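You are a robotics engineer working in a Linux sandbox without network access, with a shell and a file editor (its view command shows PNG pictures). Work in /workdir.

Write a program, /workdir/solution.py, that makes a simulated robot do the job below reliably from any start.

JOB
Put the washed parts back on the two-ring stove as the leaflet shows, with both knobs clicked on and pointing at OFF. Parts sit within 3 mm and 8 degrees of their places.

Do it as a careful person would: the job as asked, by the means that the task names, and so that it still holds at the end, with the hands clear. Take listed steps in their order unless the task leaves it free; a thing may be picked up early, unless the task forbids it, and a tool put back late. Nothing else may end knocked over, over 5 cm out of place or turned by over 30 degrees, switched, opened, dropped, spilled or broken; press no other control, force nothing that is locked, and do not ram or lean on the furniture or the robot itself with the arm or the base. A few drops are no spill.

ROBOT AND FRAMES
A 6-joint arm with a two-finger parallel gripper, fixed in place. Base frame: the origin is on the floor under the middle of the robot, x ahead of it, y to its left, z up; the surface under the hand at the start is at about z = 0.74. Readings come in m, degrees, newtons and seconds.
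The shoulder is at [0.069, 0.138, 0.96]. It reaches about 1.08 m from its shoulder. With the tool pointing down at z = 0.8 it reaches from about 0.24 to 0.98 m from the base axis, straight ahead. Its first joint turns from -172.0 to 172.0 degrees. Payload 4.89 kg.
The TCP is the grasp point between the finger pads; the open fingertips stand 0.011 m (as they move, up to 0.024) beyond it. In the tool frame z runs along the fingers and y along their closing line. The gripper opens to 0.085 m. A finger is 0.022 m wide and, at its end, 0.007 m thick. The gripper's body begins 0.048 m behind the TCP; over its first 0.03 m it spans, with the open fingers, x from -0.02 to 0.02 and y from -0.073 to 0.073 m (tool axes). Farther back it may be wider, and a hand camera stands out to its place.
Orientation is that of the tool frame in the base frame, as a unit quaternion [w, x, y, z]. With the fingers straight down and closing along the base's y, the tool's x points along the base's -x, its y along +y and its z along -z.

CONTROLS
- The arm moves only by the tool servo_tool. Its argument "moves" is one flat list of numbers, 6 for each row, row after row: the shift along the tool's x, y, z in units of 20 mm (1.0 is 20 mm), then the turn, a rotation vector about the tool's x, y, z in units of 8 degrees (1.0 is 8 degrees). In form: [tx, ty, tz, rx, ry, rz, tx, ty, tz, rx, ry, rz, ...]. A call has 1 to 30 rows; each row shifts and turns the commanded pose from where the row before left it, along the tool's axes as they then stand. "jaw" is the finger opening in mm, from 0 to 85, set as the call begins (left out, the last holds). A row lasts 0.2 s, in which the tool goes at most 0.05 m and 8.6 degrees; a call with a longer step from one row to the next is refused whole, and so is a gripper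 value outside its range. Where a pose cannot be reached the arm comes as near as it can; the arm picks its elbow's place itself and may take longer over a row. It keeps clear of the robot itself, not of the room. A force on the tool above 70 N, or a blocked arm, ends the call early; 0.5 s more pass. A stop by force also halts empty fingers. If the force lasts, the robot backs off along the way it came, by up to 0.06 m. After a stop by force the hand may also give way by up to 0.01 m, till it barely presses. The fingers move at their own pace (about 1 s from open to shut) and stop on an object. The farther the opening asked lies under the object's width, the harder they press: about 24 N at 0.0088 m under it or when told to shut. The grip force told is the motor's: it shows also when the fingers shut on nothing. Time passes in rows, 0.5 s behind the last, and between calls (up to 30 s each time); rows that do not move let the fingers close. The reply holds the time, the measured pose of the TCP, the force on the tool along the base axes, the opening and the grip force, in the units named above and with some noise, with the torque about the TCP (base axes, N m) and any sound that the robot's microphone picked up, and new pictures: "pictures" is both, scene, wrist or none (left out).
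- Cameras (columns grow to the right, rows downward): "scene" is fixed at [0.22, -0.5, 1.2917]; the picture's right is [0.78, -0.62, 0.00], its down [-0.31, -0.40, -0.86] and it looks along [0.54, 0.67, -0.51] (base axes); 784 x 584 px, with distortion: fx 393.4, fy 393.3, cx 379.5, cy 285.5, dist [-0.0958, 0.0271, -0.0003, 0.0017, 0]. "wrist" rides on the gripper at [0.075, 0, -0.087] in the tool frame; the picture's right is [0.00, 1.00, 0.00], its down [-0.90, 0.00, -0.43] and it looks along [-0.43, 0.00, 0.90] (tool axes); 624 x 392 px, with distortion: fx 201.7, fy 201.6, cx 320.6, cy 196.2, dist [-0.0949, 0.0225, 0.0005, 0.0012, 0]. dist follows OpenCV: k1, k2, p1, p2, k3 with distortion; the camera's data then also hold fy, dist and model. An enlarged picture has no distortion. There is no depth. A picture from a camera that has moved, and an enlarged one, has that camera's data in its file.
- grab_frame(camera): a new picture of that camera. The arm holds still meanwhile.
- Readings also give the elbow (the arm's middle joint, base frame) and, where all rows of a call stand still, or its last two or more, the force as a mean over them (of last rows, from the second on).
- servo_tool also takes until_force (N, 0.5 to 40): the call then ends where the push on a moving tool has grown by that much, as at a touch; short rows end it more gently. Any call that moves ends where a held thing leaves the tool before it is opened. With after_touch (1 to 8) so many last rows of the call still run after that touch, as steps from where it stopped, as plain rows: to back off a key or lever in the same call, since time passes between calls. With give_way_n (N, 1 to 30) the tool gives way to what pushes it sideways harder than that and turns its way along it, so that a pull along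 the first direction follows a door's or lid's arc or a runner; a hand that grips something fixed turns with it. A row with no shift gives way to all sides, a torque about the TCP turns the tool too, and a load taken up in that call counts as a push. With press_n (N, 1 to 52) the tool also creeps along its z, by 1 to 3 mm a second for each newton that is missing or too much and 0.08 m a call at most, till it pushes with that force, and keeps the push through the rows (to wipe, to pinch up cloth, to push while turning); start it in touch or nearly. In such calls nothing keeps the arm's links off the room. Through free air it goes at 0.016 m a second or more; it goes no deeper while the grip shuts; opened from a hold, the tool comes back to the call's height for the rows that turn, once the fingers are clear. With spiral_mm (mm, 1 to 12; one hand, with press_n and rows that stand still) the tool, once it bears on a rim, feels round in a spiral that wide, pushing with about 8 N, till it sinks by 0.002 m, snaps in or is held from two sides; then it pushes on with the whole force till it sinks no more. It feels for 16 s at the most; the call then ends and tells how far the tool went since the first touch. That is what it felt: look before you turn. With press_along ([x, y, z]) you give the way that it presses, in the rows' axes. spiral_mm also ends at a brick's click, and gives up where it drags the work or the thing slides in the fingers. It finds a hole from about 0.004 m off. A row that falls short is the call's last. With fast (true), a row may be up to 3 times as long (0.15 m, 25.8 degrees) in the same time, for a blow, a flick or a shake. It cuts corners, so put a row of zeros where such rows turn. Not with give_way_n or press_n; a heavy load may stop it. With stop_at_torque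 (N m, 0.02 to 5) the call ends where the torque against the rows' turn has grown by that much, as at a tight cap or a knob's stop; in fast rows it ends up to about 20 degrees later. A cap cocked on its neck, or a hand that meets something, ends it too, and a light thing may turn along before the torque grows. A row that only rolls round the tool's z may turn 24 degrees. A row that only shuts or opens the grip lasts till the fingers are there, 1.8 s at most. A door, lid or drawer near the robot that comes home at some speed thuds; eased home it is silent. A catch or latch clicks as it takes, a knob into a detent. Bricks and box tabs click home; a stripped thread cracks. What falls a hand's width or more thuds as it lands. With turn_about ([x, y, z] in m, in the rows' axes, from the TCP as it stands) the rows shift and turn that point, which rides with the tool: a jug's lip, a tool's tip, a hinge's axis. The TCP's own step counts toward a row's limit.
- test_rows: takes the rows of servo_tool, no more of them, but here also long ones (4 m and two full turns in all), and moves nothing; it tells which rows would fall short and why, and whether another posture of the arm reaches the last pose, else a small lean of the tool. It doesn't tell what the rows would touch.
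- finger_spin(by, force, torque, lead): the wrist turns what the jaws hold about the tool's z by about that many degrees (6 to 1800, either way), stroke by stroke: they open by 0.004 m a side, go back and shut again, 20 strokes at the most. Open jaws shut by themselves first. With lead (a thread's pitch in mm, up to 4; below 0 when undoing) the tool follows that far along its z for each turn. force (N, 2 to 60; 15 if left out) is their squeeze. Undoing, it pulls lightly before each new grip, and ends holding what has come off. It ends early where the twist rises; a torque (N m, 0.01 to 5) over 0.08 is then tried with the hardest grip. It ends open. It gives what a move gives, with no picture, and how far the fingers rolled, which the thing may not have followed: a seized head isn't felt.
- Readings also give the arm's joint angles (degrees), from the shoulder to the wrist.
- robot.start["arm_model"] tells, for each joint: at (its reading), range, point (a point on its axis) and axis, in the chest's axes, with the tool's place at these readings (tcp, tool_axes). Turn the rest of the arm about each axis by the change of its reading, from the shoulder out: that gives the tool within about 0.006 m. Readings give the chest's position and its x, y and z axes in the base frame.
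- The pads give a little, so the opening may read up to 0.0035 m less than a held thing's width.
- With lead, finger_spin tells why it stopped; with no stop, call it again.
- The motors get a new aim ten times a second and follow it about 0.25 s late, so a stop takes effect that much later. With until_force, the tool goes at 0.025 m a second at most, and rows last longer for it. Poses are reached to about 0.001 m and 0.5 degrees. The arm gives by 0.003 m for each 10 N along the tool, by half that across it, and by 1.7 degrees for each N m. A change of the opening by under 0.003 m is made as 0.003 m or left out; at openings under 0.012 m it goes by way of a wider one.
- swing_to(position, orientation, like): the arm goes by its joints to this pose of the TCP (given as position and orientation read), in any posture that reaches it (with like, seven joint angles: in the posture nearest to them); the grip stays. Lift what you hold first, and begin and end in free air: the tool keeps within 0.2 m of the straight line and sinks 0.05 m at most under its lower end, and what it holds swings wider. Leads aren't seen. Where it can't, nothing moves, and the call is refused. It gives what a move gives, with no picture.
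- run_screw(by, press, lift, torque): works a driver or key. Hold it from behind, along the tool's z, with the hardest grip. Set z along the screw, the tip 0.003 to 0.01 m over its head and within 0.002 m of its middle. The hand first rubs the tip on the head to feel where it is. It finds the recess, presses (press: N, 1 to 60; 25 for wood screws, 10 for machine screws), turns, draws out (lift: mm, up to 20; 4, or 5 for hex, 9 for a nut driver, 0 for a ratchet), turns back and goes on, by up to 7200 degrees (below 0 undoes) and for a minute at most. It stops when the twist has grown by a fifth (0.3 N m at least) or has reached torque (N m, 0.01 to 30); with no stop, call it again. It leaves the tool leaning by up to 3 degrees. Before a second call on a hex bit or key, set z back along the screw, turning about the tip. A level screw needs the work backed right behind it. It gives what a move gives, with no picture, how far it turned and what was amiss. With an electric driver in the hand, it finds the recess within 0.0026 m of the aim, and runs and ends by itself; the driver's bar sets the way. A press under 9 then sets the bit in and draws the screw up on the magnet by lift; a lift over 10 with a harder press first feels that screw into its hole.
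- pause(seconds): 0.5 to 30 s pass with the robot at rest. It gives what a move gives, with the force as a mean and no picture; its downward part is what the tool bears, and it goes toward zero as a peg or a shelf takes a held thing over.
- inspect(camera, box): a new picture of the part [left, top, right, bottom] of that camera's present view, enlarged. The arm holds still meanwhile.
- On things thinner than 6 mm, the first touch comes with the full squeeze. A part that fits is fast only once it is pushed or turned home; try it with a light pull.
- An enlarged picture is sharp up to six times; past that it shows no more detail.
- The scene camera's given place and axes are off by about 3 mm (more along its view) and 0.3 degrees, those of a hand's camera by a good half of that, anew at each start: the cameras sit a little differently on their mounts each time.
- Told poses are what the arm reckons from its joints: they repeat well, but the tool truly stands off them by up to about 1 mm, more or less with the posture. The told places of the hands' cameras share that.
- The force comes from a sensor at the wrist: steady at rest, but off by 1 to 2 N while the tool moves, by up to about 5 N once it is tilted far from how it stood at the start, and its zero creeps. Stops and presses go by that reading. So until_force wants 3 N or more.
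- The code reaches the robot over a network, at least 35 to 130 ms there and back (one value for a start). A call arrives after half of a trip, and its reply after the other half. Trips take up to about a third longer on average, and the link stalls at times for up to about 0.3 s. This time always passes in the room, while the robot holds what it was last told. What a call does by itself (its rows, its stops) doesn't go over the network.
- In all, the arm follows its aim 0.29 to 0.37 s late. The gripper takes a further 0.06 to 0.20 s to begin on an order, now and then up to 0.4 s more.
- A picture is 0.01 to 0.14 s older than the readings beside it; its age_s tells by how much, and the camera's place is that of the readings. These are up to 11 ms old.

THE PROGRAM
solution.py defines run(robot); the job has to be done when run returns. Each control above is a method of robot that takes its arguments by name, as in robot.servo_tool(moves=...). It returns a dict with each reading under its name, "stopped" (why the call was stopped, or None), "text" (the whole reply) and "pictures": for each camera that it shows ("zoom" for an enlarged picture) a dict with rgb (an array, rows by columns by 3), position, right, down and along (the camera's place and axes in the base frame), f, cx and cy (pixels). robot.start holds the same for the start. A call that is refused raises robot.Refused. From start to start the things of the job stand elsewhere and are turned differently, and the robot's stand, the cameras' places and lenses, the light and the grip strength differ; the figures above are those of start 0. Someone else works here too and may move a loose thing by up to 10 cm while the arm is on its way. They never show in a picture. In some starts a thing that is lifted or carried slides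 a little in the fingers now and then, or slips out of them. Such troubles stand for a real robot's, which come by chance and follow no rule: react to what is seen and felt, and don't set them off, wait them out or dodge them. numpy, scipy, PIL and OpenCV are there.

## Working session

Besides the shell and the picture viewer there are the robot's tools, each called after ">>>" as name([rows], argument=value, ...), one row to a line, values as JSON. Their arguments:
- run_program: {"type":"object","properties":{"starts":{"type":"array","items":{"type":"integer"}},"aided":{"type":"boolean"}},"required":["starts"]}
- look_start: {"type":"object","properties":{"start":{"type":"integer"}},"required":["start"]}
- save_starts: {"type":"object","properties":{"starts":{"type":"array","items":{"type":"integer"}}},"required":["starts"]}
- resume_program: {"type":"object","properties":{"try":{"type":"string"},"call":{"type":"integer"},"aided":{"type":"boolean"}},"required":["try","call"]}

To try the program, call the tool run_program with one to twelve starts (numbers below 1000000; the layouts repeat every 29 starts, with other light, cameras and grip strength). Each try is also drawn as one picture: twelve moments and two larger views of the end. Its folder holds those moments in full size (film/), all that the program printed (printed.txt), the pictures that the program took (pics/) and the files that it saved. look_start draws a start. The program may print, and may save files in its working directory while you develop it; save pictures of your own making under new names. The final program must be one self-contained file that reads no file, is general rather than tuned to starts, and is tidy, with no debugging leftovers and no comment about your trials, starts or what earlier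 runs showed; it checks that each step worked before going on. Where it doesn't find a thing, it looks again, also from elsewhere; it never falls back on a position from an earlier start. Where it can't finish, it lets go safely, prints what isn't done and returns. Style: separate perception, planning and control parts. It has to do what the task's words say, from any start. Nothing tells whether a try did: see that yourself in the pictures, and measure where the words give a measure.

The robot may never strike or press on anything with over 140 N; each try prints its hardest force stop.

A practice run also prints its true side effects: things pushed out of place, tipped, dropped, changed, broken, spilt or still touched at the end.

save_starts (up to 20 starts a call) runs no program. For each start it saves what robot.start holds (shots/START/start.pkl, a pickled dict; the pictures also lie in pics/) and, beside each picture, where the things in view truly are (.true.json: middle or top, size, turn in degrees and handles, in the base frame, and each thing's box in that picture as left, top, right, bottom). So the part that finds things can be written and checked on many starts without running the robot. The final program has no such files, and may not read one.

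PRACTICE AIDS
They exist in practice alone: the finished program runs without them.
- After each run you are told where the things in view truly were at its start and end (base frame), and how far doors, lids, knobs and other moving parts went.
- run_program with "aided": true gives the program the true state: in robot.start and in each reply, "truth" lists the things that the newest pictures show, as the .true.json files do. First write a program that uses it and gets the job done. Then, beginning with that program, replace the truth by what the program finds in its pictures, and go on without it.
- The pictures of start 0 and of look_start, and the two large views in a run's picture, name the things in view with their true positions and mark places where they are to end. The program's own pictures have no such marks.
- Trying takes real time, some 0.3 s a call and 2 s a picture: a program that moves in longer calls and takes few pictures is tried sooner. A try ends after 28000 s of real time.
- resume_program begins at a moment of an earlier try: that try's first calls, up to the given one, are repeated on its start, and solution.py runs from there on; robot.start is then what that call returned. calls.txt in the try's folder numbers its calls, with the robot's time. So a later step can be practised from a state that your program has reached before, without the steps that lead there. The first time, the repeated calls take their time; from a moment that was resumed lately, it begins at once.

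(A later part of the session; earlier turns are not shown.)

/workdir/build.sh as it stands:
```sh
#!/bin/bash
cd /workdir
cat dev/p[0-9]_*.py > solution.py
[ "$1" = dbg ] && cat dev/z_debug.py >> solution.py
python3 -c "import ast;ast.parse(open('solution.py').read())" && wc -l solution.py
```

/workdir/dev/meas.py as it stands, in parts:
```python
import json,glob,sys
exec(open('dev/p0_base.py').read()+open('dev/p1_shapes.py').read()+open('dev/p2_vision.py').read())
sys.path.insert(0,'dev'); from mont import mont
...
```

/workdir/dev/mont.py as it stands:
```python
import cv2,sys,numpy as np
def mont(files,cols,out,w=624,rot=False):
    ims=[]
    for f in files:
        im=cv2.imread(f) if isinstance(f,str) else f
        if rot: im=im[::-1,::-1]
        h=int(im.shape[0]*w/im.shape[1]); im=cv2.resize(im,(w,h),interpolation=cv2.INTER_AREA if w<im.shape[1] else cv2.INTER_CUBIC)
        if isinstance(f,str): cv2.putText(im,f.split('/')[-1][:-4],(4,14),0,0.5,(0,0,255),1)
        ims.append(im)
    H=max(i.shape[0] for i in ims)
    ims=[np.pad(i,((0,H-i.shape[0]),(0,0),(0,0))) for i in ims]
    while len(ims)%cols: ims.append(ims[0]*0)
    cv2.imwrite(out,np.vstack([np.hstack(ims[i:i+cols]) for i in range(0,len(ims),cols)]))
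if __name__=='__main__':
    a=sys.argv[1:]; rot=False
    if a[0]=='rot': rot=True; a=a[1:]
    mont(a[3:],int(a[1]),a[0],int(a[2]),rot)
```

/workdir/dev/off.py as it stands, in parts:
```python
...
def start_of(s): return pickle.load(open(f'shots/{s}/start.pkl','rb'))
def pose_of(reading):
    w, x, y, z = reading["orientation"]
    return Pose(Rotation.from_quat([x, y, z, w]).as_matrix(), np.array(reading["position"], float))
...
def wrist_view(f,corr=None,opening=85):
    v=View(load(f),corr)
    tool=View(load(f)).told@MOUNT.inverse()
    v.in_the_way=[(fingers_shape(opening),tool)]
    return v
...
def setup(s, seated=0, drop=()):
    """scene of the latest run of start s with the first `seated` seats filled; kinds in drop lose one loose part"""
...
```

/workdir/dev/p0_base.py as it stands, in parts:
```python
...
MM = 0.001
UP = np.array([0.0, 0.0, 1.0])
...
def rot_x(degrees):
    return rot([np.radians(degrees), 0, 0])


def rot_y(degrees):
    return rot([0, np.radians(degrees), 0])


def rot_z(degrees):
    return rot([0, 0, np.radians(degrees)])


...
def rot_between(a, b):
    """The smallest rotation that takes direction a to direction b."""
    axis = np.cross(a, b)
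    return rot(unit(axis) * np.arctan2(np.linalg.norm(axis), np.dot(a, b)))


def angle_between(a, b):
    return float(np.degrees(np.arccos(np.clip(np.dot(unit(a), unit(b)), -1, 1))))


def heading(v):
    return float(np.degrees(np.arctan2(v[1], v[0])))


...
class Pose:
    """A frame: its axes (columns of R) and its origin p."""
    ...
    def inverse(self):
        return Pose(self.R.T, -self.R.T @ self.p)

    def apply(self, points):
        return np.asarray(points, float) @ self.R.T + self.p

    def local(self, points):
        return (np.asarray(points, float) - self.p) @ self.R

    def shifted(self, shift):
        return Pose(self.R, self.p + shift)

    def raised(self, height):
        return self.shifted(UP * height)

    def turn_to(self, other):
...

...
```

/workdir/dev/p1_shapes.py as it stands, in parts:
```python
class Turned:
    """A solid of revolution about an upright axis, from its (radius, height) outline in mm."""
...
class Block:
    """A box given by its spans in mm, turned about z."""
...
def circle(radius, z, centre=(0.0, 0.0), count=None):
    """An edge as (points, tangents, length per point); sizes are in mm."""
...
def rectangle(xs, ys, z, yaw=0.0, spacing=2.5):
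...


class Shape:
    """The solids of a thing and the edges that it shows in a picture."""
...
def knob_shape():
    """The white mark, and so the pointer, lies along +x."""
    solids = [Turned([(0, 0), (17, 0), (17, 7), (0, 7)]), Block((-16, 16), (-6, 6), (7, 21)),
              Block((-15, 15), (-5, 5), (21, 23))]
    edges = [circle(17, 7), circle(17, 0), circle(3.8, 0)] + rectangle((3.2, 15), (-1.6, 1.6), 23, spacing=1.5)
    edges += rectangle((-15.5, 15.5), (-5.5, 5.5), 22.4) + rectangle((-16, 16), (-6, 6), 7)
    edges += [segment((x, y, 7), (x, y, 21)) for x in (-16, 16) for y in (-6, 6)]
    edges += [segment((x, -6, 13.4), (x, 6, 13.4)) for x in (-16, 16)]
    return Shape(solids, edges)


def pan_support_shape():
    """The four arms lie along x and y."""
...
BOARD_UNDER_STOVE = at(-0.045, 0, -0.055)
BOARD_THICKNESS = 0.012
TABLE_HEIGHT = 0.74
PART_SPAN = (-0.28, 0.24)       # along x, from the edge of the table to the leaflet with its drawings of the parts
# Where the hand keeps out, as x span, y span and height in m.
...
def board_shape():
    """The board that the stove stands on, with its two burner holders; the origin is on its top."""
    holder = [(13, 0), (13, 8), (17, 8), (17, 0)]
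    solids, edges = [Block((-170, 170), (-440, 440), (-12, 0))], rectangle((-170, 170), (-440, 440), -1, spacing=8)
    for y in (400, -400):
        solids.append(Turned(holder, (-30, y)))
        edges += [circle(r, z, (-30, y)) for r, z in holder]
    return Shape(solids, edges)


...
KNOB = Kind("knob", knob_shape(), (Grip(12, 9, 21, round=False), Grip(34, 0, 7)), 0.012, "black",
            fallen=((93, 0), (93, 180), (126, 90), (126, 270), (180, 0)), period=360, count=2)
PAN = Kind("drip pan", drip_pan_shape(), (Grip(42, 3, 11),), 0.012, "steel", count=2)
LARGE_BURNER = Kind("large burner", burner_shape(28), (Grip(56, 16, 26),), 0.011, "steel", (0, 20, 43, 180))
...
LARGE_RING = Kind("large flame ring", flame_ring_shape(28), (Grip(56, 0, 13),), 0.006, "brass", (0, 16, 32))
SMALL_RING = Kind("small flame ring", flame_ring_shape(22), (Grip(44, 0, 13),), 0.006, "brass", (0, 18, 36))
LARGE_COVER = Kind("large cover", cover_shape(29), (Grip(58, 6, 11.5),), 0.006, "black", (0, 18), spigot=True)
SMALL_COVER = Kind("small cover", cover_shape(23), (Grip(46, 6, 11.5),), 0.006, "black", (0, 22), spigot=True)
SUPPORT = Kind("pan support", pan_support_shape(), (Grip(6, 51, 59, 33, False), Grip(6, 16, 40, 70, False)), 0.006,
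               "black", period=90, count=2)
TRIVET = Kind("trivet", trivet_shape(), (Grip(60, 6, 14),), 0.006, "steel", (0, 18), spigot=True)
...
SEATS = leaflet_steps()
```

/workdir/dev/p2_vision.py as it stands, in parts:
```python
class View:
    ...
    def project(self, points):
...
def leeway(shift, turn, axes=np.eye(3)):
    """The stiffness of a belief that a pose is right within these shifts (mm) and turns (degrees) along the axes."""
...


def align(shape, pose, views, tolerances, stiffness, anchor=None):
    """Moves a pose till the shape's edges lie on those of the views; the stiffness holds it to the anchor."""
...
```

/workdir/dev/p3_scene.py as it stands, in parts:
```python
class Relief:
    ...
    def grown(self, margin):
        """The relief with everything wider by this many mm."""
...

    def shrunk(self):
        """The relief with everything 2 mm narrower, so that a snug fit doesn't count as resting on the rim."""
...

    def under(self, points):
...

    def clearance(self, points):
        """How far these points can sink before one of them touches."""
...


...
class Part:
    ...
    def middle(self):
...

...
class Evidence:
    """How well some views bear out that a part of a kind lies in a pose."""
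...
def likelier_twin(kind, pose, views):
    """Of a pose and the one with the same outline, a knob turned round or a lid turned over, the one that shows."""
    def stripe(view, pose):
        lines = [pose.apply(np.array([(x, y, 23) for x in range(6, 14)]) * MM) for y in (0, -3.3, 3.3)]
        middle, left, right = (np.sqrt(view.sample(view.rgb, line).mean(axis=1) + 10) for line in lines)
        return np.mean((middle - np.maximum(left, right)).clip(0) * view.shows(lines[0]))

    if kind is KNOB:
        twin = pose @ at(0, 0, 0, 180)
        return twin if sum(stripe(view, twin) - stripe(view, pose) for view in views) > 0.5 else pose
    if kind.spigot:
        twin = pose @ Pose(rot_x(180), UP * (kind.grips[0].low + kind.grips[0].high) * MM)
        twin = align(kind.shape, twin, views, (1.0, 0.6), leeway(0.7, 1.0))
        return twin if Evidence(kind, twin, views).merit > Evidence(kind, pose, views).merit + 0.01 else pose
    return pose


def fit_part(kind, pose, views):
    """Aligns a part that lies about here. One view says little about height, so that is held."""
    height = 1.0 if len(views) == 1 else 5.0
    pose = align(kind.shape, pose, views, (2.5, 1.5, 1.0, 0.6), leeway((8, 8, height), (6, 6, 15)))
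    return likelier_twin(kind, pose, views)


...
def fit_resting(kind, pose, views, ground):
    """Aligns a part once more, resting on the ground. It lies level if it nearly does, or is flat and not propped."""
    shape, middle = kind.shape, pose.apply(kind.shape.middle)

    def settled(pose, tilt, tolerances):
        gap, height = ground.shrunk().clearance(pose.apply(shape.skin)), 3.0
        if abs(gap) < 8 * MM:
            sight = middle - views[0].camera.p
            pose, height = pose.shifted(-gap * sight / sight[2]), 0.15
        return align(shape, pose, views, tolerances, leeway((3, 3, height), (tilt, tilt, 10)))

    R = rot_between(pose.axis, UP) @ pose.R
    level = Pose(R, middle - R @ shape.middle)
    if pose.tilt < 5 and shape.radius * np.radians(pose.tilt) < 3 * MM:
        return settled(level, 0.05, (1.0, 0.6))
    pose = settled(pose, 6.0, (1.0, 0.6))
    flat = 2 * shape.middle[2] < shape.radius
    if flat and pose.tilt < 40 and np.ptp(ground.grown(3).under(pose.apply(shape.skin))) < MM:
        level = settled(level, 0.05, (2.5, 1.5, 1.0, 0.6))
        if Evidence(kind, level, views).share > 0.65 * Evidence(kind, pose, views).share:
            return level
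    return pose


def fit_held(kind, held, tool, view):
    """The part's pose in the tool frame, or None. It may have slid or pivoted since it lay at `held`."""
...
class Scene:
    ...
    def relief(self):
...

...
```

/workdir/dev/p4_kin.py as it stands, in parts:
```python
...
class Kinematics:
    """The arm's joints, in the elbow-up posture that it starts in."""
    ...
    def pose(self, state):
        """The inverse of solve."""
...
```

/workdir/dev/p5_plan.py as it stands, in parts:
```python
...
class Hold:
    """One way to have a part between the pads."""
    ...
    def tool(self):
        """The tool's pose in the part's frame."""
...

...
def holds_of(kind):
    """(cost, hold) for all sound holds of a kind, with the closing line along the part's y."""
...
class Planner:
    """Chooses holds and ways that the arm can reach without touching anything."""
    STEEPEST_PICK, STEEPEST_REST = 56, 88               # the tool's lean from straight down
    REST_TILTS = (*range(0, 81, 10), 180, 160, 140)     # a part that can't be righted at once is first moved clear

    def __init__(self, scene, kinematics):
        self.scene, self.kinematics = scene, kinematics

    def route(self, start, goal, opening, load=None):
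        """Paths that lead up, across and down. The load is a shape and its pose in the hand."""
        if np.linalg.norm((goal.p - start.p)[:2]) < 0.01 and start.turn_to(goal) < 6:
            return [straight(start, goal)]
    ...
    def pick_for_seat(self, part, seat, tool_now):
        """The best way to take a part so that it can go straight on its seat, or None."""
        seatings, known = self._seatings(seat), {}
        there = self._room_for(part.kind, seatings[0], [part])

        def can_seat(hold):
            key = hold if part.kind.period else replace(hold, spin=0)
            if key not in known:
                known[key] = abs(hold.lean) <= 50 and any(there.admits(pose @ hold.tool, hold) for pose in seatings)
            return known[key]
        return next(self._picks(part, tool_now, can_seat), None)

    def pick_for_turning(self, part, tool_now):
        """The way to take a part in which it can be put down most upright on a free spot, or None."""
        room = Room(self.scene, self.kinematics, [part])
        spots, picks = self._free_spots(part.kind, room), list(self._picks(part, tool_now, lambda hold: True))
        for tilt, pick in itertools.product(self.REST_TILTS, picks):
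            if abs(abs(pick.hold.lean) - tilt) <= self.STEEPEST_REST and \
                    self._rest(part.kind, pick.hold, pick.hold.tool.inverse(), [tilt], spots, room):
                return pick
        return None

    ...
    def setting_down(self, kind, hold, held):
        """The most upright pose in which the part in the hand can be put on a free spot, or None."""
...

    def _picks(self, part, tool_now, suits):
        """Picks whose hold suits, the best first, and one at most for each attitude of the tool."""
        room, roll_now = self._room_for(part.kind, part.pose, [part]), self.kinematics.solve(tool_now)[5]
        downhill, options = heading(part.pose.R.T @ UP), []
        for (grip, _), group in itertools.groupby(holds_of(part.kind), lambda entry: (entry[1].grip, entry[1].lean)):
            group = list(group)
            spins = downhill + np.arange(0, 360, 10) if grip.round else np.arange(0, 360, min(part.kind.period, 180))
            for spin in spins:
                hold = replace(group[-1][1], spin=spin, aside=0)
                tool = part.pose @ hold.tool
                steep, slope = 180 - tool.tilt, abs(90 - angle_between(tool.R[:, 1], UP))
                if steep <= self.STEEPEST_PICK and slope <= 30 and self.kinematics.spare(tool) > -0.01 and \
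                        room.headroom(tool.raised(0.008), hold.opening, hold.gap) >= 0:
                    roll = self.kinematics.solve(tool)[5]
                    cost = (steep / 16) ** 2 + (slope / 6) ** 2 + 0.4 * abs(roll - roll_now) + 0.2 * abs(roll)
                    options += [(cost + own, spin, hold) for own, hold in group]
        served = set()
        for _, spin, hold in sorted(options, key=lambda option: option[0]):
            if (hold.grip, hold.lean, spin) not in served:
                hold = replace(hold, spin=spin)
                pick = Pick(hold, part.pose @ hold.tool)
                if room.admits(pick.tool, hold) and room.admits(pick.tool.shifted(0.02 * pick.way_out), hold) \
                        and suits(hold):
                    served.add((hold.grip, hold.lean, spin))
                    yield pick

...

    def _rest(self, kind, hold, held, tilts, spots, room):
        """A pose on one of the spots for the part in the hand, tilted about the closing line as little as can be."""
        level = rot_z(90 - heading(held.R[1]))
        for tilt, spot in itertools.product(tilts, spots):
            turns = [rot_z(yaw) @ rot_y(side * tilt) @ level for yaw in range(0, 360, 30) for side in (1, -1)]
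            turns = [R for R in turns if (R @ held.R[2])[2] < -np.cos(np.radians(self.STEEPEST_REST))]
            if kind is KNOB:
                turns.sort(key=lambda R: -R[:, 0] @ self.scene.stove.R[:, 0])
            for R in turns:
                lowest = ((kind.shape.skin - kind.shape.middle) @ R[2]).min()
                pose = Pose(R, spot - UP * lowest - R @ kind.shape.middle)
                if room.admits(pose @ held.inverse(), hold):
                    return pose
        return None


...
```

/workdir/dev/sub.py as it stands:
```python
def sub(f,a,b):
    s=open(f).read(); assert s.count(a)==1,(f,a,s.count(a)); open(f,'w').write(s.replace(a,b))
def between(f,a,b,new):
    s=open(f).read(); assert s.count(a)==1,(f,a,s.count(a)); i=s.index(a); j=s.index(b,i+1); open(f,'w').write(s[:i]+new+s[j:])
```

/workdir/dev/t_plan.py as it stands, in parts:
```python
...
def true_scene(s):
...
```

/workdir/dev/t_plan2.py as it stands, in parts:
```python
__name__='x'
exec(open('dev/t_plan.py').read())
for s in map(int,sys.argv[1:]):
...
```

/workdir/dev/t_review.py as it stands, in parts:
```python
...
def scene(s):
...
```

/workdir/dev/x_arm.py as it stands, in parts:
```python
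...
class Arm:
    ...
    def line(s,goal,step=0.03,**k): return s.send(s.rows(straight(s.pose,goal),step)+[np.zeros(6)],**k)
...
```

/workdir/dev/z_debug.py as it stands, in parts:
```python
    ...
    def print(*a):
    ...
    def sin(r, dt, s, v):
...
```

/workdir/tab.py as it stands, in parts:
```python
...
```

```bash
cd /workdir; python3 - <<'EOF'
exec(open('dev/sub.py').read())
f='dev/p5_plan.py'
sub(f,"known[key] = abs(hold.lean) <= 50 and any(","known[key] = any(")
sub(f,"return next(self._picks(part, tool_now, can_seat), None)","return next(self._picks(part, tool_now, self.STEEPEST_SEATING, can_seat), None)")
sub(f,"list(self._picks(part, tool_now, lambda hold: True))","list(self._picks(part, tool_now))")
sub(f,"    def _picks(self, part, tool_now, suits):","    def _picks(self, part, tool_now, most_lean=180, suits=lambda hold: True):")
sub(f,"""        downhill, options = heading(part.pose.R.T @ UP), []
        for (grip, _), group in itertools.groupby(holds_of(part.kind), lambda entry: (entry[1].grip, entry[1].lean)):
""","""        downhill, options = heading(part.pose.R.T @ UP), []
        holds = [(cost, hold) for cost, hold in holds_of(part.kind) if abs(hold.lean) <= most_lean]
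        for (grip, _), group in itertools.groupby(holds, lambda entry: (entry[1].grip, entry[1].lean)):
""")
sub(f,"""    STEEPEST_PICK, STEEPEST_REST = 56, 88               # the tool's lean from straight down
    REST_TILTS = (*range(0, 81, 10), 180, 160, 140)     # a part""","""    STEEPEST_PICK, STEEPEST_SEATING, STEEPEST_REST = 56, 50, 88     # the tool's lean from straight down
    REST_TILTS = (*range(0, 81, 10), 180, 160, 140)                 # a part""")
EOF
python3 dev/t_plan2.py 17
cat > dev/t_plan3.py <<'EOF'
__name__='x'
exec(open('dev/t_plan.py').read())
# one part fallen in some attitude on the free board; everything before its seat is seated
def rest(sc,K,R,xy):
    p=Pose(R,np.r_[sc.stove.apply([*xy,0])[:2],0.9]-R@K.shape.middle)
    return p.raised(-sc.fixed.clearance(p.apply(K.shape.skin)))
CASES=[(KNOB,93,0),(KNOB,93,180),(KNOB,126,90),(KNOB,180,0),(LARGE_BURNER,180,0),(LARGE_RING,180,0),(LARGE_RING,90,0),(LARGE_COVER,180,0),(SMALL_COVER,180,0),(SUPPORT,180,0),(TRIVET,180,0),(PAN,180,0)]
s=int(sys.argv[1]); st=start_of(s); kin=Kinematics(st)
for K,tilt,spin in CASES:
  for xy,az in (((-0.08,0.31),30),((-0.17,-0.05),100)):
    sc,T=true_scene(s); seat=[x for x in SEATS if x.kind is K][0]
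    for x in SEATS[:SEATS.index(seat)]: sc.parts.append(Part(x.kind,sc.stove@x.pose,[],x))
    if K.shape.radius>0.05 and xy[0]<-0.1: continue
    part=Part(K,rest(sc,K,rot_z(az)@rot_y(tilt)@rot_z(spin),xy),[]); sc.parts.append(part)
    pl=Planner(sc,kin); tool=pose_of(st); out=[]
    for attempt in range(4):
        t=time.time(); pk=pl.pick_for_seat(part,seat,tool); direct=bool(pk); pk=pk or pl.pick_for_turning(part,tool); dt=time.time()-t
        if not pk: out.append(f'NO PICK {dt:.0f}s'); break
        h=pk.hold; out.append(f"(t{part.pose.tilt:.0f}) w{h.grip.width} l{h.lean} d{h.depth} a{h.aside} g{h.gap} st{180-pk.tool.tilt:.0f} {dt:.0f}s")
        if direct: out.append('SEAT'); break
        sc.parts.remove(part); p=pl.setting_down(K,h,h.tool.inverse()); part.pose=p; sc.parts.append(part); tool=p@h.tool
        out.append(f'-> {np.round(sc.stove.local(p.p)[:2],2)} t{p.tilt:.0f} st{180-tool.tilt:.0f}')
        if K.shape.middle[2]*2<K.shape.radius or K is SUPPORT:
            R=rot_between(p.axis,UP if p.tilt<85 else -UP)@p.R; part.pose=rest(sc,K,R,sc.stove.local(part.middle)[:2])
    print(K.name,tilt,spin,xy,' '.join(out),flush=True)
EOF
(python3 dev/t_plan3.py 1 > /tmp/a.txt 2>&1 & python3 dev/t_plan3.py 9 > /tmp/b.txt 2>&1; wait); cat /tmp/a.txt /tmp/b.txt | cut -c1-330
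```

```text
17 small burner(t180) l-125 d5.0 a-4 g9 st55 10.7s STAGE | -> [-0.14 -0.28 -0.04] t70 st55 | small burner(t70) l-25 d6.0 a0 g9 st45 0.3s | small ring(t27) l5 d3.5 a0 g9 st22 1.3s | pan support(t0) l-10 d4.0 a0 g9 st10 1.9s | pan support(t0) l-5 d5.0 a0 g9 st5 0.2s
knob 93 0 (-0.08, 0.31) (t93) w12 l-65 d5.0 a7 g9 st28 5s -> [-0.12 -0.28] t10 st55 (t10) w12 l0 d6.0 a0 g9 st10 1s SEAT
knob 93 0 (-0.17, -0.05) (t93) w12 l-40 d1.0 a4 g9 st53 0s SEAT
knob 93 180 (-0.08, 0.31) (t93) w12 l-65 d5.0 a7 g9 st28 4s -> [-0.12 -0.28] t10 st55 (t10) w34 l-5 d2.5 a0 g9 st5 2s SEAT
knob 93 180 (-0.17, -0.05) (t93) w12 l45 d0.0 a-4 g9 st48 0s SEAT
knob 126 90 (-0.08, 0.31) (t126) w34 l-90 d4.5 a0 g9 st37 3s -> [-0.13 -0.28] t40 st50 (t40) w34 l0 d3.5 a0 g9 st40 1s SEAT
knob 126 90 (-0.17, -0.05) (t126) w34 l-80 d3.5 a0 g9 st47 4s -> [-0.12 -0.28] t40 st40 (t40) w34 l0 d3.5 a0 g9 st40 1s SEAT
knob 180 0 (-0.08, 0.31) (t180) w34 l125 d1.5 a-7 g9 st55 5s -> [-0.13 -0.28] t60 st65 (t60) w34 l10 d1.5 a0 g9 st50 1s SEAT
knob 180 0 (-0.17, -0.05) (t180) w34 l125 d8.5 a0 g9 st55 5s -> [-0.18 -0.18] t60 st65 (t60) w34 l-30 d1.5 a7 g9 st30 3s SEAT
large burner 180 0 (-0.08, 0.31) (t180) w56 l-125 d5.0 a-4 g9 st55 10s -> [-0.14 -0.28] t70 st55 (t70) w56 l-25 d10.0 a0 g9 st45 0s SEAT
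large burner 180 0 (-0.17, -0.05) (t180) w56 l125 d3.0 a7 g9 st55 7s -> [-0.13 -0.29] t60 st65 (t60) w56 l20 d10.0 a0 g9 st40 0s SEAT
large flame ring 180 0 (-0.08, 0.31) (t180) w56 l-125 d1.5 a-7 g9 st55 19s -> [-0.13 -0.28] t70 st55 (t0) w56 l0 d4.5 a0 g9 st0 1s SEAT
large flame ring 180 0 (-0.17, -0.05) (t180) w56 l-125 d1.5 a-7 g9 st55 10s -> [-0.13 -0.28] t70 st55 (t0) w56 l0 d4.5 a0 g9 st0 1s SEAT
large flame ring 90 0 (-0.08, 0.31) (t90) w56 l65 d4.5 a0 g9 st38 4s -> [-0.12 -0.28] t20 st45 (t0) w56 l0 d4.5 a0 g9 st0 1s SEAT
large flame ring 90 0 (-0.17, -0.05) (t90) w56 l-50 d0.5 a7 g9 st41 5s SEAT
large cover 180 0 (-0.08, 0.31) (t180) w58 l175 d1.75 a7 g9 st5 15s -> [-0.12 -0.28] t180 st5 (t180) w58 l175 d1.75 a7 g9 st5 15s -> [-0.12 -0.28] t180 st5 (t180) w58 l175 d1.75 a7 g9 st5 15s -> [-0.12 -0.28] t180 st5 (t180) w58 l175 d1.75 a7 g9 st5 16s -> [-0.12 -0.28] t180 st5
large cover 180 0 (-0.17, -0.05) (t180) w58 l175 d1.75 a7 g9 st5 6s -> [-0.12 -0.28] t180 st5 (t180) w58 l175 d1.75 a7 g9 st5 14s -> [-0.12 -0.28] t180 st5 (t180) w58 l175 d1.75 a7 g9 st5 14s -> [-0.12 -0.28] t180 st5 (t180) w58 l175 d1.75 a7 g9 st5 14s -> [-0.12 -0.28] t180 st5
small cover 180 0 (-0.08, 0.31) (t180) w46 l175 d1.75 a7 g9 st5 13s -> [-0.12 -0.28] t180 st5 (t180) w46 l175 d1.75 a7 g9 st5 14s -> [-0.12 -0.28] t180 st5 (t180) w46 l175 d1.75 a7 g9 st5 15s -> [-0.12 -0.28] t180 st5 (t180) w46 l175 d1.75 a7 g9 st5 14s -> [-0.12 -0.28] t180 st5
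small cover 180 0 (-0.17, -0.05) (t180) w46 l175 d1.75 a7 g9 st5 7s -> [-0.12 -0.28] t180 st5 (t180) w46 l175 d1.75 a7 g9 st5 15s -> [-0.12 -0.28] t180 st5 (t180) w46 l175 d1.75 a7 g9 st5 15s -> [-0.12 -0.28] t180 st5 (t180) w46 l175 d1.75 a7 g9 st5 15s -> [-0.12 -0.28] t180 st5
pan support 180 0 (-0.08, 0.31) (t180) w6 l125 d17.0 a0 g9 st55 2s -> [-0.11 -0.27] t50 st75 (t0) w6 l0 d6.0 a0 g9 st0 0s SEAT
trivet 180 0 (-0.08, 0.31) (t180) w60 l165 d1.0 a7 g9 st15 17s -> [-0.12 -0.28] t180 st15 (t180) w60 l165 d1.0 a7 g9 st15 19s -> [-0.12 -0.28] t180 st15 (t180) w60 l165 d1.0 a7 g9 st15 18s -> [-0.12 -0.28] t180 st15 (t180) w60 l165 d1.0 a7 g9 st15 18s -> [-0.12 -0.28] t180 st15
trivet 180 0 (-0.17, -0.05) (t180) w60 l165 d1.0 a7 g9 st15 7s -> [-0.12 -0.28] t180 st15 (t180) w60 l165 d1.0 a7 g9 st15 18s -> [-0.12 -0.28] t180 st15 (t180) w60 l165 d1.0 a7 g9 st15 18s -> [-0.12 -0.28] t180 st15 (t180) w60 l165 d1.0 a7 g9 st15 17s -> [-0.12 -0.28] t180 st15
drip pan 180 0 (-0.08, 0.31) NO PICK 1s
knob 93 0 (-0.08, 0.31) (t93) w12 l-90 d11.0 a7 g9 st3 4s -> [-0.13 -0.28] t40 st50 (t40) w12 l-5 d5.0 a0 g9 st35 0s SEAT
knob 93 0 (-0.17, -0.05) (t93) w12 l-40 d1.0 a4 g9 st53 0s SEAT
knob 93 180 (-0.08, 0.31) (t93) w12 l-90 d11.0 a7 g9 st3 3s -> [-0.11 -0.28] t40 st50 (t40) w12 l-5 d5.0 a0 g9 st35 0s SEAT
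knob 93 180 (-0.17, -0.05) (t93) w12 l-40 d1.0 a4 g9 st53 3s -> [-0.12 -0.28] t0 st40 (t0) w12 l0 d6.0 a0 g9 st0 1s SEAT
knob 126 90 (-0.08, 0.31) (t126) w34 l-115 d4.5 a0 g9 st20 3s -> [-0.13 -0.28] t60 st55 (t60) w34 l-5 d2.5 a0 g9 st55 1s SEAT
knob 126 90 (-0.17, -0.05) (t126) w34 l-80 d3.5 a0 g9 st47 4s -> [-0.12 -0.28] t40 st40 (t40) w34 l0 d3.5 a0 g9 st40 1s SEAT
knob 180 0 (-0.08, 0.31) (t180) w34 l130 d8.5 a0 g9 st50 5s -> [-0.11 -0.29] t70 st60 (t70) w12 l20 d2.0 a0 g9 st53 0s SEAT
knob 180 0 (-0.17, -0.05) (t180) w34 l125 d8.5 a0 g9 st55 5s -> [-0.18 -0.18] t60 st65 (t60) w34 l-30 d1.5 a7 g9 st30 3s SEAT
large burner 180 0 (-0.08, 0.31) (t180) w56 l-125 d5.0 a-4 g9 st55 7s -> [-0.14 -0.28] t70 st55 (t70) w56 l-25 d10.0 a0 g9 st45 0s SEAT
large burner 180 0 (-0.17, -0.05) (t180) w56 l125 d3.0 a7 g9 st55 7s -> [-0.13 -0.29] t60 st65 (t60) w56 l20 d10.0 a0 g9 st40 0s SEAT
large flame ring 180 0 (-0.08, 0.31) (t180) w56 l-125 d1.5 a-7 g9 st55 13s -> [-0.13 -0.28] t70 st55 (t0) w56 l0 d4.5 a0 g9 st0 1s SEAT
large flame ring 180 0 (-0.17, -0.05) (t180) w56 l-125 d1.5 a-7 g9 st55 11s -> [-0.13 -0.28] t70 st55 (t0) w56 l0 d4.5 a0 g9 st0 1s SEAT
large flame ring 90 0 (-0.08, 0.31) (t90) w56 l-80 d11.5 a0 g9 st14 2s -> [-0.12 -0.28] t30 st50 (t0) w56 l0 d4.5 a0 g9 st0 1s SEAT
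large flame ring 90 0 (-0.17, -0.05) (t90) w56 l-50 d0.5 a7 g9 st41 4s SEAT
large cover 180 0 (-0.08, 0.31) (t180) w58 l175 d1.75 a7 g9 st5 11s -> [-0.12 -0.28] t180 st5 (t180) w58 l175 d1.75 a7 g9 st5 15s -> [-0.12 -0.28] t180 st5 (t180) w58 l175 d1.75 a7 g9 st5 16s -> [-0.12 -0.28] t180 st5 (t180) w58 l175 d1.75 a7 g9 st5 15s -> [-0.12 -0.28] t180 st5
large cover 180 0 (-0.17, -0.05) (t180) w58 l175 d1.75 a7 g9 st5 6s -> [-0.12 -0.28] t180 st5 (t180) w58 l175 d1.75 a7 g9 st5 16s -> [-0.12 -0.28] t180 st5 (t180) w58 l175 d1.75 a7 g9 st5 15s -> [-0.12 -0.28] t180 st5 (t180) w58 l175 d1.75 a7 g9 st5 14s -> [-0.12 -0.28] t180 st5
small cover 180 0 (-0.08, 0.31) (t180) w46 l175 d1.75 a7 g9 st5 10s -> [-0.12 -0.28] t180 st5 (t180) w46 l175 d1.75 a7 g9 st5 14s -> [-0.12 -0.28] t180 st5 (t180) w46 l175 d1.75 a7 g9 st5 15s -> [-0.12 -0.28] t180 st5 (t180) w46 l175 d1.75 a7 g9 st5 16s -> [-0.12 -0.28] t180 st5
small cover 180 0 (-0.17, -0.05) (t180) w46 l175 d1.75 a7 g9 st5 6s -> [-0.12 -0.28] t180 st5 (t180) w46 l175 d1.75 a7 g9 st5 15s -> [-0.12 -0.28] t180 st5 (t180) w46 l175 d1.75 a7 g9 st5 15s -> [-0.12 -0.28] t180 st5 (t180) w46 l175 d1.75 a7 g9 st5 15s -> [-0.12 -0.28] t180 st5
pan support 180 0 (-0.08, 0.31) (t180) w6 l125 d17.0 a0 g9 st55 2s -> [-0.13 -0.27] t50 st75 (t0) w6 l0 d6.0 a0 g9 st0 0s SEAT
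trivet 180 0 (-0.08, 0.31) (t180) w60 l165 d1.0 a7 g9 st15 13s -> [-0.12 -0.28] t180 st15 (t180) w60 l165 d1.0 a7 g9 st15 18s -> [-0.12 -0.28] t180 st15 (t180) w60 l165 d1.0 a7 g9 st15 19s -> [-0.12 -0.28] t180 st15 (t180) w60 l165 d1.0 a7 g9 st15 18s -> [-0.12 -0.28] t180 st15
trivet 180 0 (-0.17, -0.05) (t180) w60 l165 d1.0 a7 g9 st15 7s -> [-0.12 -0.28] t180 st15 (t180) w60 l165 d1.0 a7 g9 st15 19s -> [-0.12 -0.28] t180 st15 (t180) w60 l165 d1.0 a7 g9 st15 18s -> [-0.12 -0.28] t180 st15 (t180) w60 l165 d1.0 a7 g9 st15 18s -> [-0.12 -0.28] t180 st15
drip pan 180 0 (-0.08, 0.31) NO PICK 1s
```

```bash
cd /workdir; grep -n "ring" runs/015_start120/printed.txt runs/015_start120/log.txt 2>/dev/null | head -12; cat dev/show.py
```

```text
runs/015_start120/log.txt:9:      + small flame ring [697.4, -400.6, 745.1] t0 n2 s0.91 f1.00 m241 TRUE-EST [2.6, 0.6, 0.9] t0 y99.0 
runs/015_start120/log.txt:12:      + large flame ring [555.5, 524.0, 752.3] t15 n1 s0.72 f1.00 m233 TRUE-EST [-0.5, 1.0, 1.7] t15 y-114.0 
runs/015_start120/log.txt:89:  review pic25 small flame ring [697.8, -400.4, 745.3] t0 n3 s0.77 f0.99 m179 TRUE-EST [2.2, 0.4, 0.7] t0 y99.0 moved 0.5/0.0
runs/015_start120/log.txt:101:  pick large flame ring l0 d4.5 a0 g9 w56 st15 yaw130 1.7s
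runs/015_start120/log.txt:103:  review pic28 large flame ring [554.6, 526.5, 752.3] t15 n2 s0.80 f0.99 m320 TRUE-EST [0.4, -0.5, 1.7] t15 y-114.0 moved 2.7/1.5
runs/015_start120/log.txt:104:  pick large flame ring l0 d4.5 a0 g9 w56 st15 yaw135 1.0s
runs/015_start120/log.txt:112:  seen pic30 left large flame ring ('large flame ring [802.6, 166.9, 839.6] t1 n1 s0.83 f0.99 m317 TRUE-EST [0.4, 0.1, 0.4] t0 y-161.0', [0.6, 0.5])
runs/015_start120/log.txt:113:left large flame ring: seated
runs/015_start120/log.txt:114:  pick small flame ring l0 d4.5 a0 g9 w44 st0 yaw66 1.3s
runs/015_start120/log.txt:116:  review pic31 small flame ring [698.8, -399.5, 745.2] t0 n3 s0.69 f0.97 m172 TRUE-EST [1.2, -0.5, 0.8] t0 y99.0 moved 1.4/0.0
runs/015_start120/log.txt:117:  pick small flame ring l0 d4.5 a0 g9 w44 st0 yaw60 0.7s
runs/015_start120/log.txt:125:  seen pic33 right small flame ring ('small flame ring [802.2, -8.7, 839.6] t0 n1 s0.75 f1.00 m195 TRUE-EST [0.8, -0.3, 0.4] t0 y128.0', [0.7, 0.5])
import sys,glob,cv2,numpy as np
def run_pics(d): return [None]+[f for f in sorted(glob.glob(f'runs/{d}/pics/*.png')) if '/000_' not in f]
ims=[]
for a in sys.argv[2:]:
    d,ns=a.split(':'); d=glob.glob(f'runs/*_start{d}')[-1][5:] if d.isdigit() else d
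    P=run_pics(d)
    for n in ns.split(','):
        im=cv2.imread(P[int(n)]); im=cv2.resize(im,(620,390),interpolation=cv2.INTER_AREA)
        cv2.putText(im,f'{d[4:]}:{n}',(5,18),0,0.6,(0,0,255),2); ims.append(im)
c=int(sys.argv[1])
while len(ims)%c: ims.append(np.zeros_like(ims[0]))
cv2.imwrite('/tmp/s.png',np.vstack([np.hstack(ims[i:i+c]) for i in range(0,len(ims),c)]))
```

```bash
cd /workdir; python3 dev/show.py 2 015_start120:28,29,30,31
```

```text
(no output)
```

View /tmp/s.png

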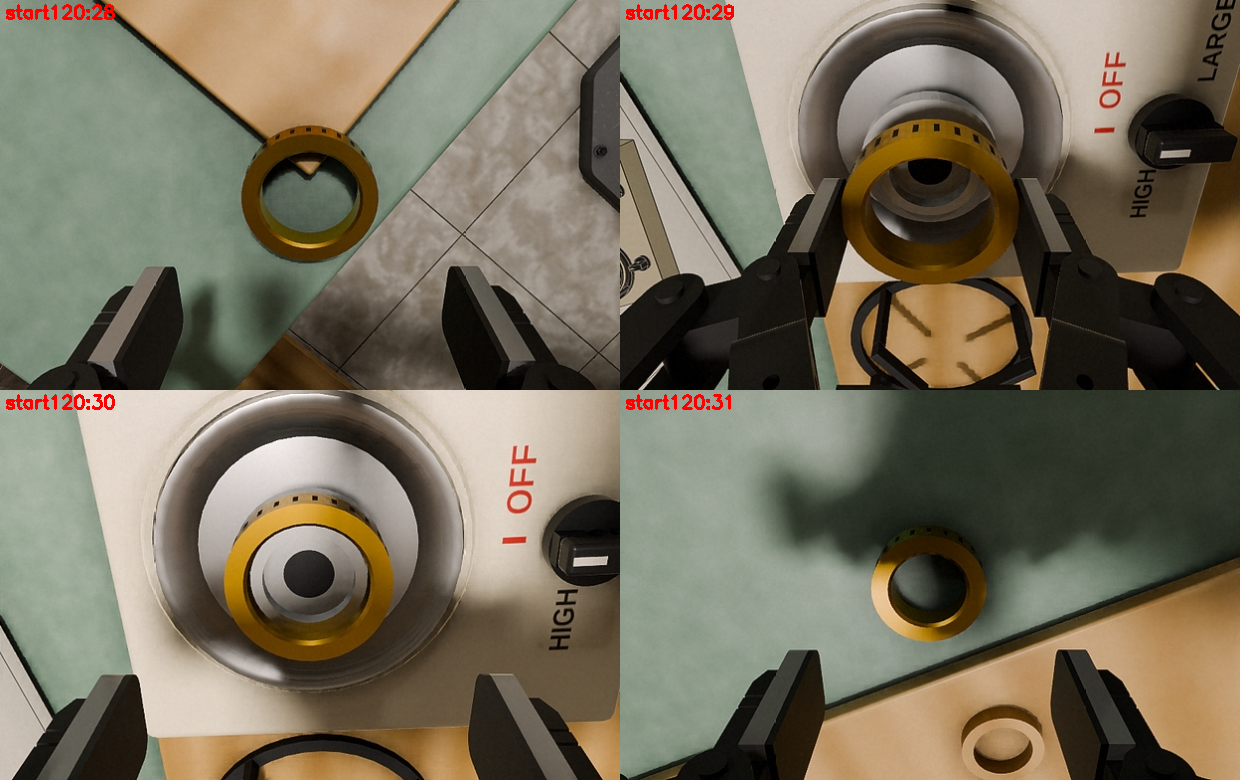

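```bash
cd /workdir; cat > /tmp/z.py <<'EOF'
exec(open('dev/off.py').read())
P,c,sc=setup('015_start120')
v=wrist_view(P[29],c,56); tool=v.told@MOUNT.inverse()
held=fit_held(LARGE_RING,Hold(LARGE_RING.grips[0],0,0,4.5,0,9).tool.inverse(),tool,v); pose=tool@held
a0=heading(pose.local(v.camera.p))
A,Z=np.meshgrid(np.radians(a0+np.linspace(-45,45,880)),np.linspace(16,-3,380))
pts=pose.apply(np.stack([28*np.cos(A),28*np.sin(A),Z],-1)*MM); uv=v.project(pts).astype(np.float32)
im=cv2.remap(v.rgb[:,:,::-1].copy(),uv[...,0],uv[...,1],cv2.INTER_CUBIC); im=np.clip(im*1.8,0,255).astype(np.uint8)
for z in (0,6.5,13): cv2.line(im,(0,int((16-z)*20)),(60,int((16-z)*20)),(255,0,255),1)
cv2.imwrite('/tmp/s.png',im)
EOF
python3 /tmp/z.py
```

```text
(no output)
```

View /tmp/s.png

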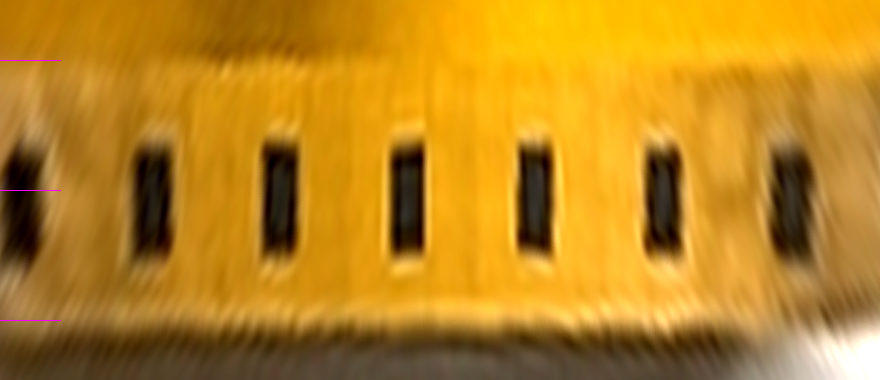

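```bash
cd /workdir; python3 - <<'EOF'
exec(open('dev/sub.py').read())
f='dev/p1_shapes.py'
sub(f,"BOARD_THICKNESS = 0.012\n","BOARD_THICKNESS = 0.012\nHOLDER_TOPS = np.array([(-30, 400, 8), (-30, -400, 8)])     # in the board's frame\n")
between(f,"    holder = [(13, 0), (13, 8)","    return Shape(solids, edges)\n\n\ndef finger_reach",
'''    solids, edges = [Block((-170, 170), (-440, 440), (-12, 0))], rectangle((-170, 170), (-440, 440), -1, spacing=8)
    for x, y, top in HOLDER_TOPS:
        holder = [(13, 0), (13, top), (17, top), (17, 0)]
        solids.append(Turned(holder, (x, y)))
        edges += [circle(r, z, (x, y)) for r, z in holder]
''')
f='dev/p3_scene.py'
between(f,"    if kind.spigot:\n        twin = pose @","def fit_part(",
'''    twin = pose @ Pose(rot_x(180), UP * (kind.grips[0].low + kind.grips[0].high) * MM)
    if kind.spigot:
        twin = align(kind.shape, twin, views, (1.0, 0.6), leeway(0.7, 1.0))
        return twin if Evidence(kind, twin, views).merit > Evidence(kind, pose, views).merit + 0.01 else pose
    return twin if kind in (LARGE_RING, SMALL_RING) and pose.tilt > 90 else pose


''')
between(f,"    def settled(pose, tilt, tolerances):","        level = settled(level, 0.05, (2.5",
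'''    def settled(pose, tilt, tolerances):
        skin, height = pose.apply(shape.skin), 3.0
        gap = min(ground.clearance(skin), ground.shrunk().clearance(skin), key=abs)
        if abs(gap) < 8 * MM:
            sight = middle - views[0].camera.p
            pose, height = pose.shifted(-gap * sight / sight[2]), 0.15
        return align(shape, pose, views, tolerances, leeway((3, 3, height), (tilt, tilt, 10)))

    R = rot_between(pose.axis, UP if pose.tilt < 90 else -UP) @ pose.R
    level = Pose(R, middle - R @ shape.middle)
    if pose.turn_to(level) < 5 and shape.radius * np.radians(pose.turn_to(level)) < 3 * MM:
        return settled(level, 0.05, (1.0, 0.6))
    pose = settled(pose, 6.0, (1.0, 0.6))
    flat = 2 * shape.middle[2] < shape.radius
    if flat and angle_between(pose.axis, level.axis) < 40 and np.ptp(ground.grown(3).under(pose.apply(shape.skin))) < MM:
''')
f='dev/p5_plan.py'
between(f,"    def _rest(self, kind","        level = rot_z(90",
'''    def _perches(self, kind, room):
        """The free burner holders. From there the hand can reach under a disc that lies upside down."""
        tops = sorted(self.scene.board.apply(HOLDER_TOPS * MM), key=np.linalg.norm)
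        return [top for top in tops if kind.spigot and room.relief.clearance(top + 1.3 * kind.shape.skin) > -MM]

    def _rest(self, kind, hold, held, tilts, spots, room):
        """A pose on one of the spots for the part in the hand, tilted about the closing line as little as can be."""
''')
sub(f,"        for tilt, spot in itertools.product(tilts, spots):\n","        places = [(tilt, spot) for tilt in tilts for spot in (self._perches(kind, room) if tilt == 180 else []) + spots]\n        for tilt, spot in places:\n")
EOF
sed -i 's/^CASES=\[.*/CASES=[(LARGE_COVER,180,0),(SMALL_COVER,180,0),(TRIVET,180,0)]/; s/for xy,az in (((-0.08,0.31),30),((-0.17,-0.05),100)):/for xy,az in (((-0.08,0.31),30),):/' dev/t_plan3.py
(for s in 1 5 17; do python3 dev/t_plan3.py $s; done > /tmp/a.txt 2>&1 & for s in 9 22 27; do python3 dev/t_plan3.py $s; done > /tmp/b.txt 2>&1; wait); cat /tmp/a.txt /tmp/b.txt | cut -c1-330
```

```text
large cover 180 0 (-0.08, 0.31) (t180) w58 l175 d1.75 a7 g9 st5 14s -> [-0.08 -0.4 ] t180 st5 (t180) w58 l125 d4.75 a7 g9 st55 6s -> [-0.17 -0.18] t60 st65 (t0) w58 l0 d6.75 a0 g9 st0 0s SEAT
small cover 180 0 (-0.08, 0.31) (t180) w46 l175 d1.75 a7 g9 st5 14s -> [-0.08 -0.4 ] t180 st5 (t180) w46 l125 d2.75 a4 g9 st55 6s -> [-0.17 -0.18] t60 st65 (t0) w46 l0 d6.75 a0 g9 st0 0s SEAT
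trivet 180 0 (-0.08, 0.31) (t180) w60 l165 d1.0 a7 g9 st15 19s -> [-0.08 -0.4 ] t180 st15 (t180) w60 l125 d4.0 a7 g9 st55 8s -> [-0.13 -0.29] t60 st65 (t0) w60 l0 d8.0 a0 g9 st0 1s SEAT
large cover 180 0 (-0.08, 0.31) (t180) w58 l-175 d1.75 a-7 g9 st5 15s -> [-0.08 -0.4 ] t180 st5 (t180) w58 l125 d4.75 a7 g9 st55 8s -> [-0.17 -0.18] t60 st65 (t0) w58 l0 d6.75 a0 g9 st0 1s SEAT
small cover 180 0 (-0.08, 0.31) (t180) w46 l-175 d1.75 a-7 g9 st5 15s -> [-0.08 -0.4 ] t180 st5 (t180) w46 l125 d2.75 a4 g9 st55 7s -> [-0.17 -0.18] t60 st65 (t0) w46 l0 d6.75 a0 g9 st0 0s SEAT
trivet 180 0 (-0.08, 0.31) (t180) w60 l-165 d1.0 a-7 g9 st15 17s -> [-0.08 -0.4 ] t180 st15 (t180) w60 l125 d4.0 a7 g9 st55 10s -> [-0.13 -0.29] t60 st65 (t0) w60 l0 d8.0 a0 g9 st0 1s SEAT
large cover 180 0 (-0.08, 0.31) (t180) w58 l-175 d1.75 a-7 g9 st5 15s -> [-0.08 -0.4 ] t180 st5 (t180) w58 l125 d4.75 a7 g9 st55 8s -> [-0.17 -0.18] t60 st65 (t0) w58 l0 d6.75 a0 g9 st0 0s SEAT
small cover 180 0 (-0.08, 0.31) (t180) w46 l-175 d1.75 a-7 g9 st5 15s -> [-0.08 -0.4 ] t180 st5 (t180) w46 l125 d2.75 a4 g9 st55 7s -> [-0.17 -0.18] t60 st65 (t0) w46 l0 d6.75 a0 g9 st0 0s SEAT
trivet 180 0 (-0.08, 0.31) (t180) w60 l-165 d1.0 a-7 g9 st15 17s -> [-0.08 -0.4 ] t180 st15 (t180) w60 l125 d4.0 a7 g9 st55 9s -> [-0.13 -0.29] t60 st65 (t0) w60 l0 d8.0 a0 g9 st0 1s SEAT
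large cover 180 0 (-0.08, 0.31) (t180) w58 l175 d1.75 a7 g9 st5 11s -> [-0.08 -0.4 ] t180 st5 (t180) w58 l125 d4.75 a7 g9 st55 6s -> [-0.17 -0.18] t60 st65 (t0) w58 l0 d6.75 a0 g9 st0 0s SEAT
small cover 180 0 (-0.08, 0.31) (t180) w46 l175 d1.75 a7 g9 st5 11s -> [-0.08 -0.4 ] t180 st5 (t180) w46 l125 d2.75 a4 g9 st55 6s -> [-0.17 -0.18] t60 st65 (t0) w46 l0 d6.75 a0 g9 st0 0s SEAT
trivet 180 0 (-0.08, 0.31) (t180) w60 l165 d1.0 a7 g9 st15 13s -> [-0.08 -0.4 ] t180 st15 (t180) w60 l125 d4.0 a7 g9 st55 8s -> [-0.13 -0.29] t60 st65 (t0) w60 l0 d8.0 a0 g9 st0 1s SEAT
large cover 180 0 (-0.08, 0.31) (t180) w58 l175 d1.75 a7 g9 st5 15s -> [-0.08 -0.4 ] t180 st5 (t180) w58 l125 d4.75 a7 g9 st55 7s -> [-0.17 -0.18] t60 st65 (t0) w58 l0 d6.75 a0 g9 st0 0s SEAT
small cover 180 0 (-0.08, 0.31) (t180) w46 l175 d1.75 a7 g9 st5 15s -> [-0.08 -0.4 ] t180 st5 (t180) w46 l125 d2.75 a4 g9 st55 6s -> [-0.17 -0.18] t60 st65 (t0) w46 l0 d6.75 a0 g9 st0 0s SEAT
trivet 180 0 (-0.08, 0.31) (t180) w60 l165 d1.0 a7 g9 st15 18s -> [-0.08 -0.4 ] t180 st15 (t180) w60 l125 d4.0 a7 g9 st55 7s -> [-0.13 -0.29] t60 st65 (t0) w60 l0 d8.0 a0 g9 st0 1s SEAT
large cover 180 0 (-0.08, 0.31) (t180) w58 l175 d1.75 a7 g9 st5 11s -> [-0.08 -0.4 ] t180 st5 (t180) w58 l-125 d7.75 a-4 g9 st55 13s -> [-0.13 -0.28] t70 st55 (t0) w58 l0 d6.75 a0 g9 st0 0s SEAT
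small cover 180 0 (-0.08, 0.31) (t180) w46 l175 d1.75 a7 g9 st5 10s -> [-0.08 -0.4 ] t180 st5 (t180) w46 l-125 d7.75 a-4 g9 st55 11s -> [-0.13 -0.28] t70 st55 (t0) w46 l0 d6.75 a0 g9 st0 1s SEAT
trivet 180 0 (-0.08, 0.31) (t180) w60 l165 d1.0 a7 g9 st15 13s -> [-0.08 -0.4 ] t180 st15 (t180) w60 l125 d4.0 a7 g9 st55 9s -> [-0.13 -0.29] t60 st65 (t0) w60 l0 d8.0 a0 g9 st0 1s SEAT
```

```bash
cd /workdir; ./build.sh dbg; cat dev/z_fault.py >> solution.py
```

```text
2003 solution.py
```

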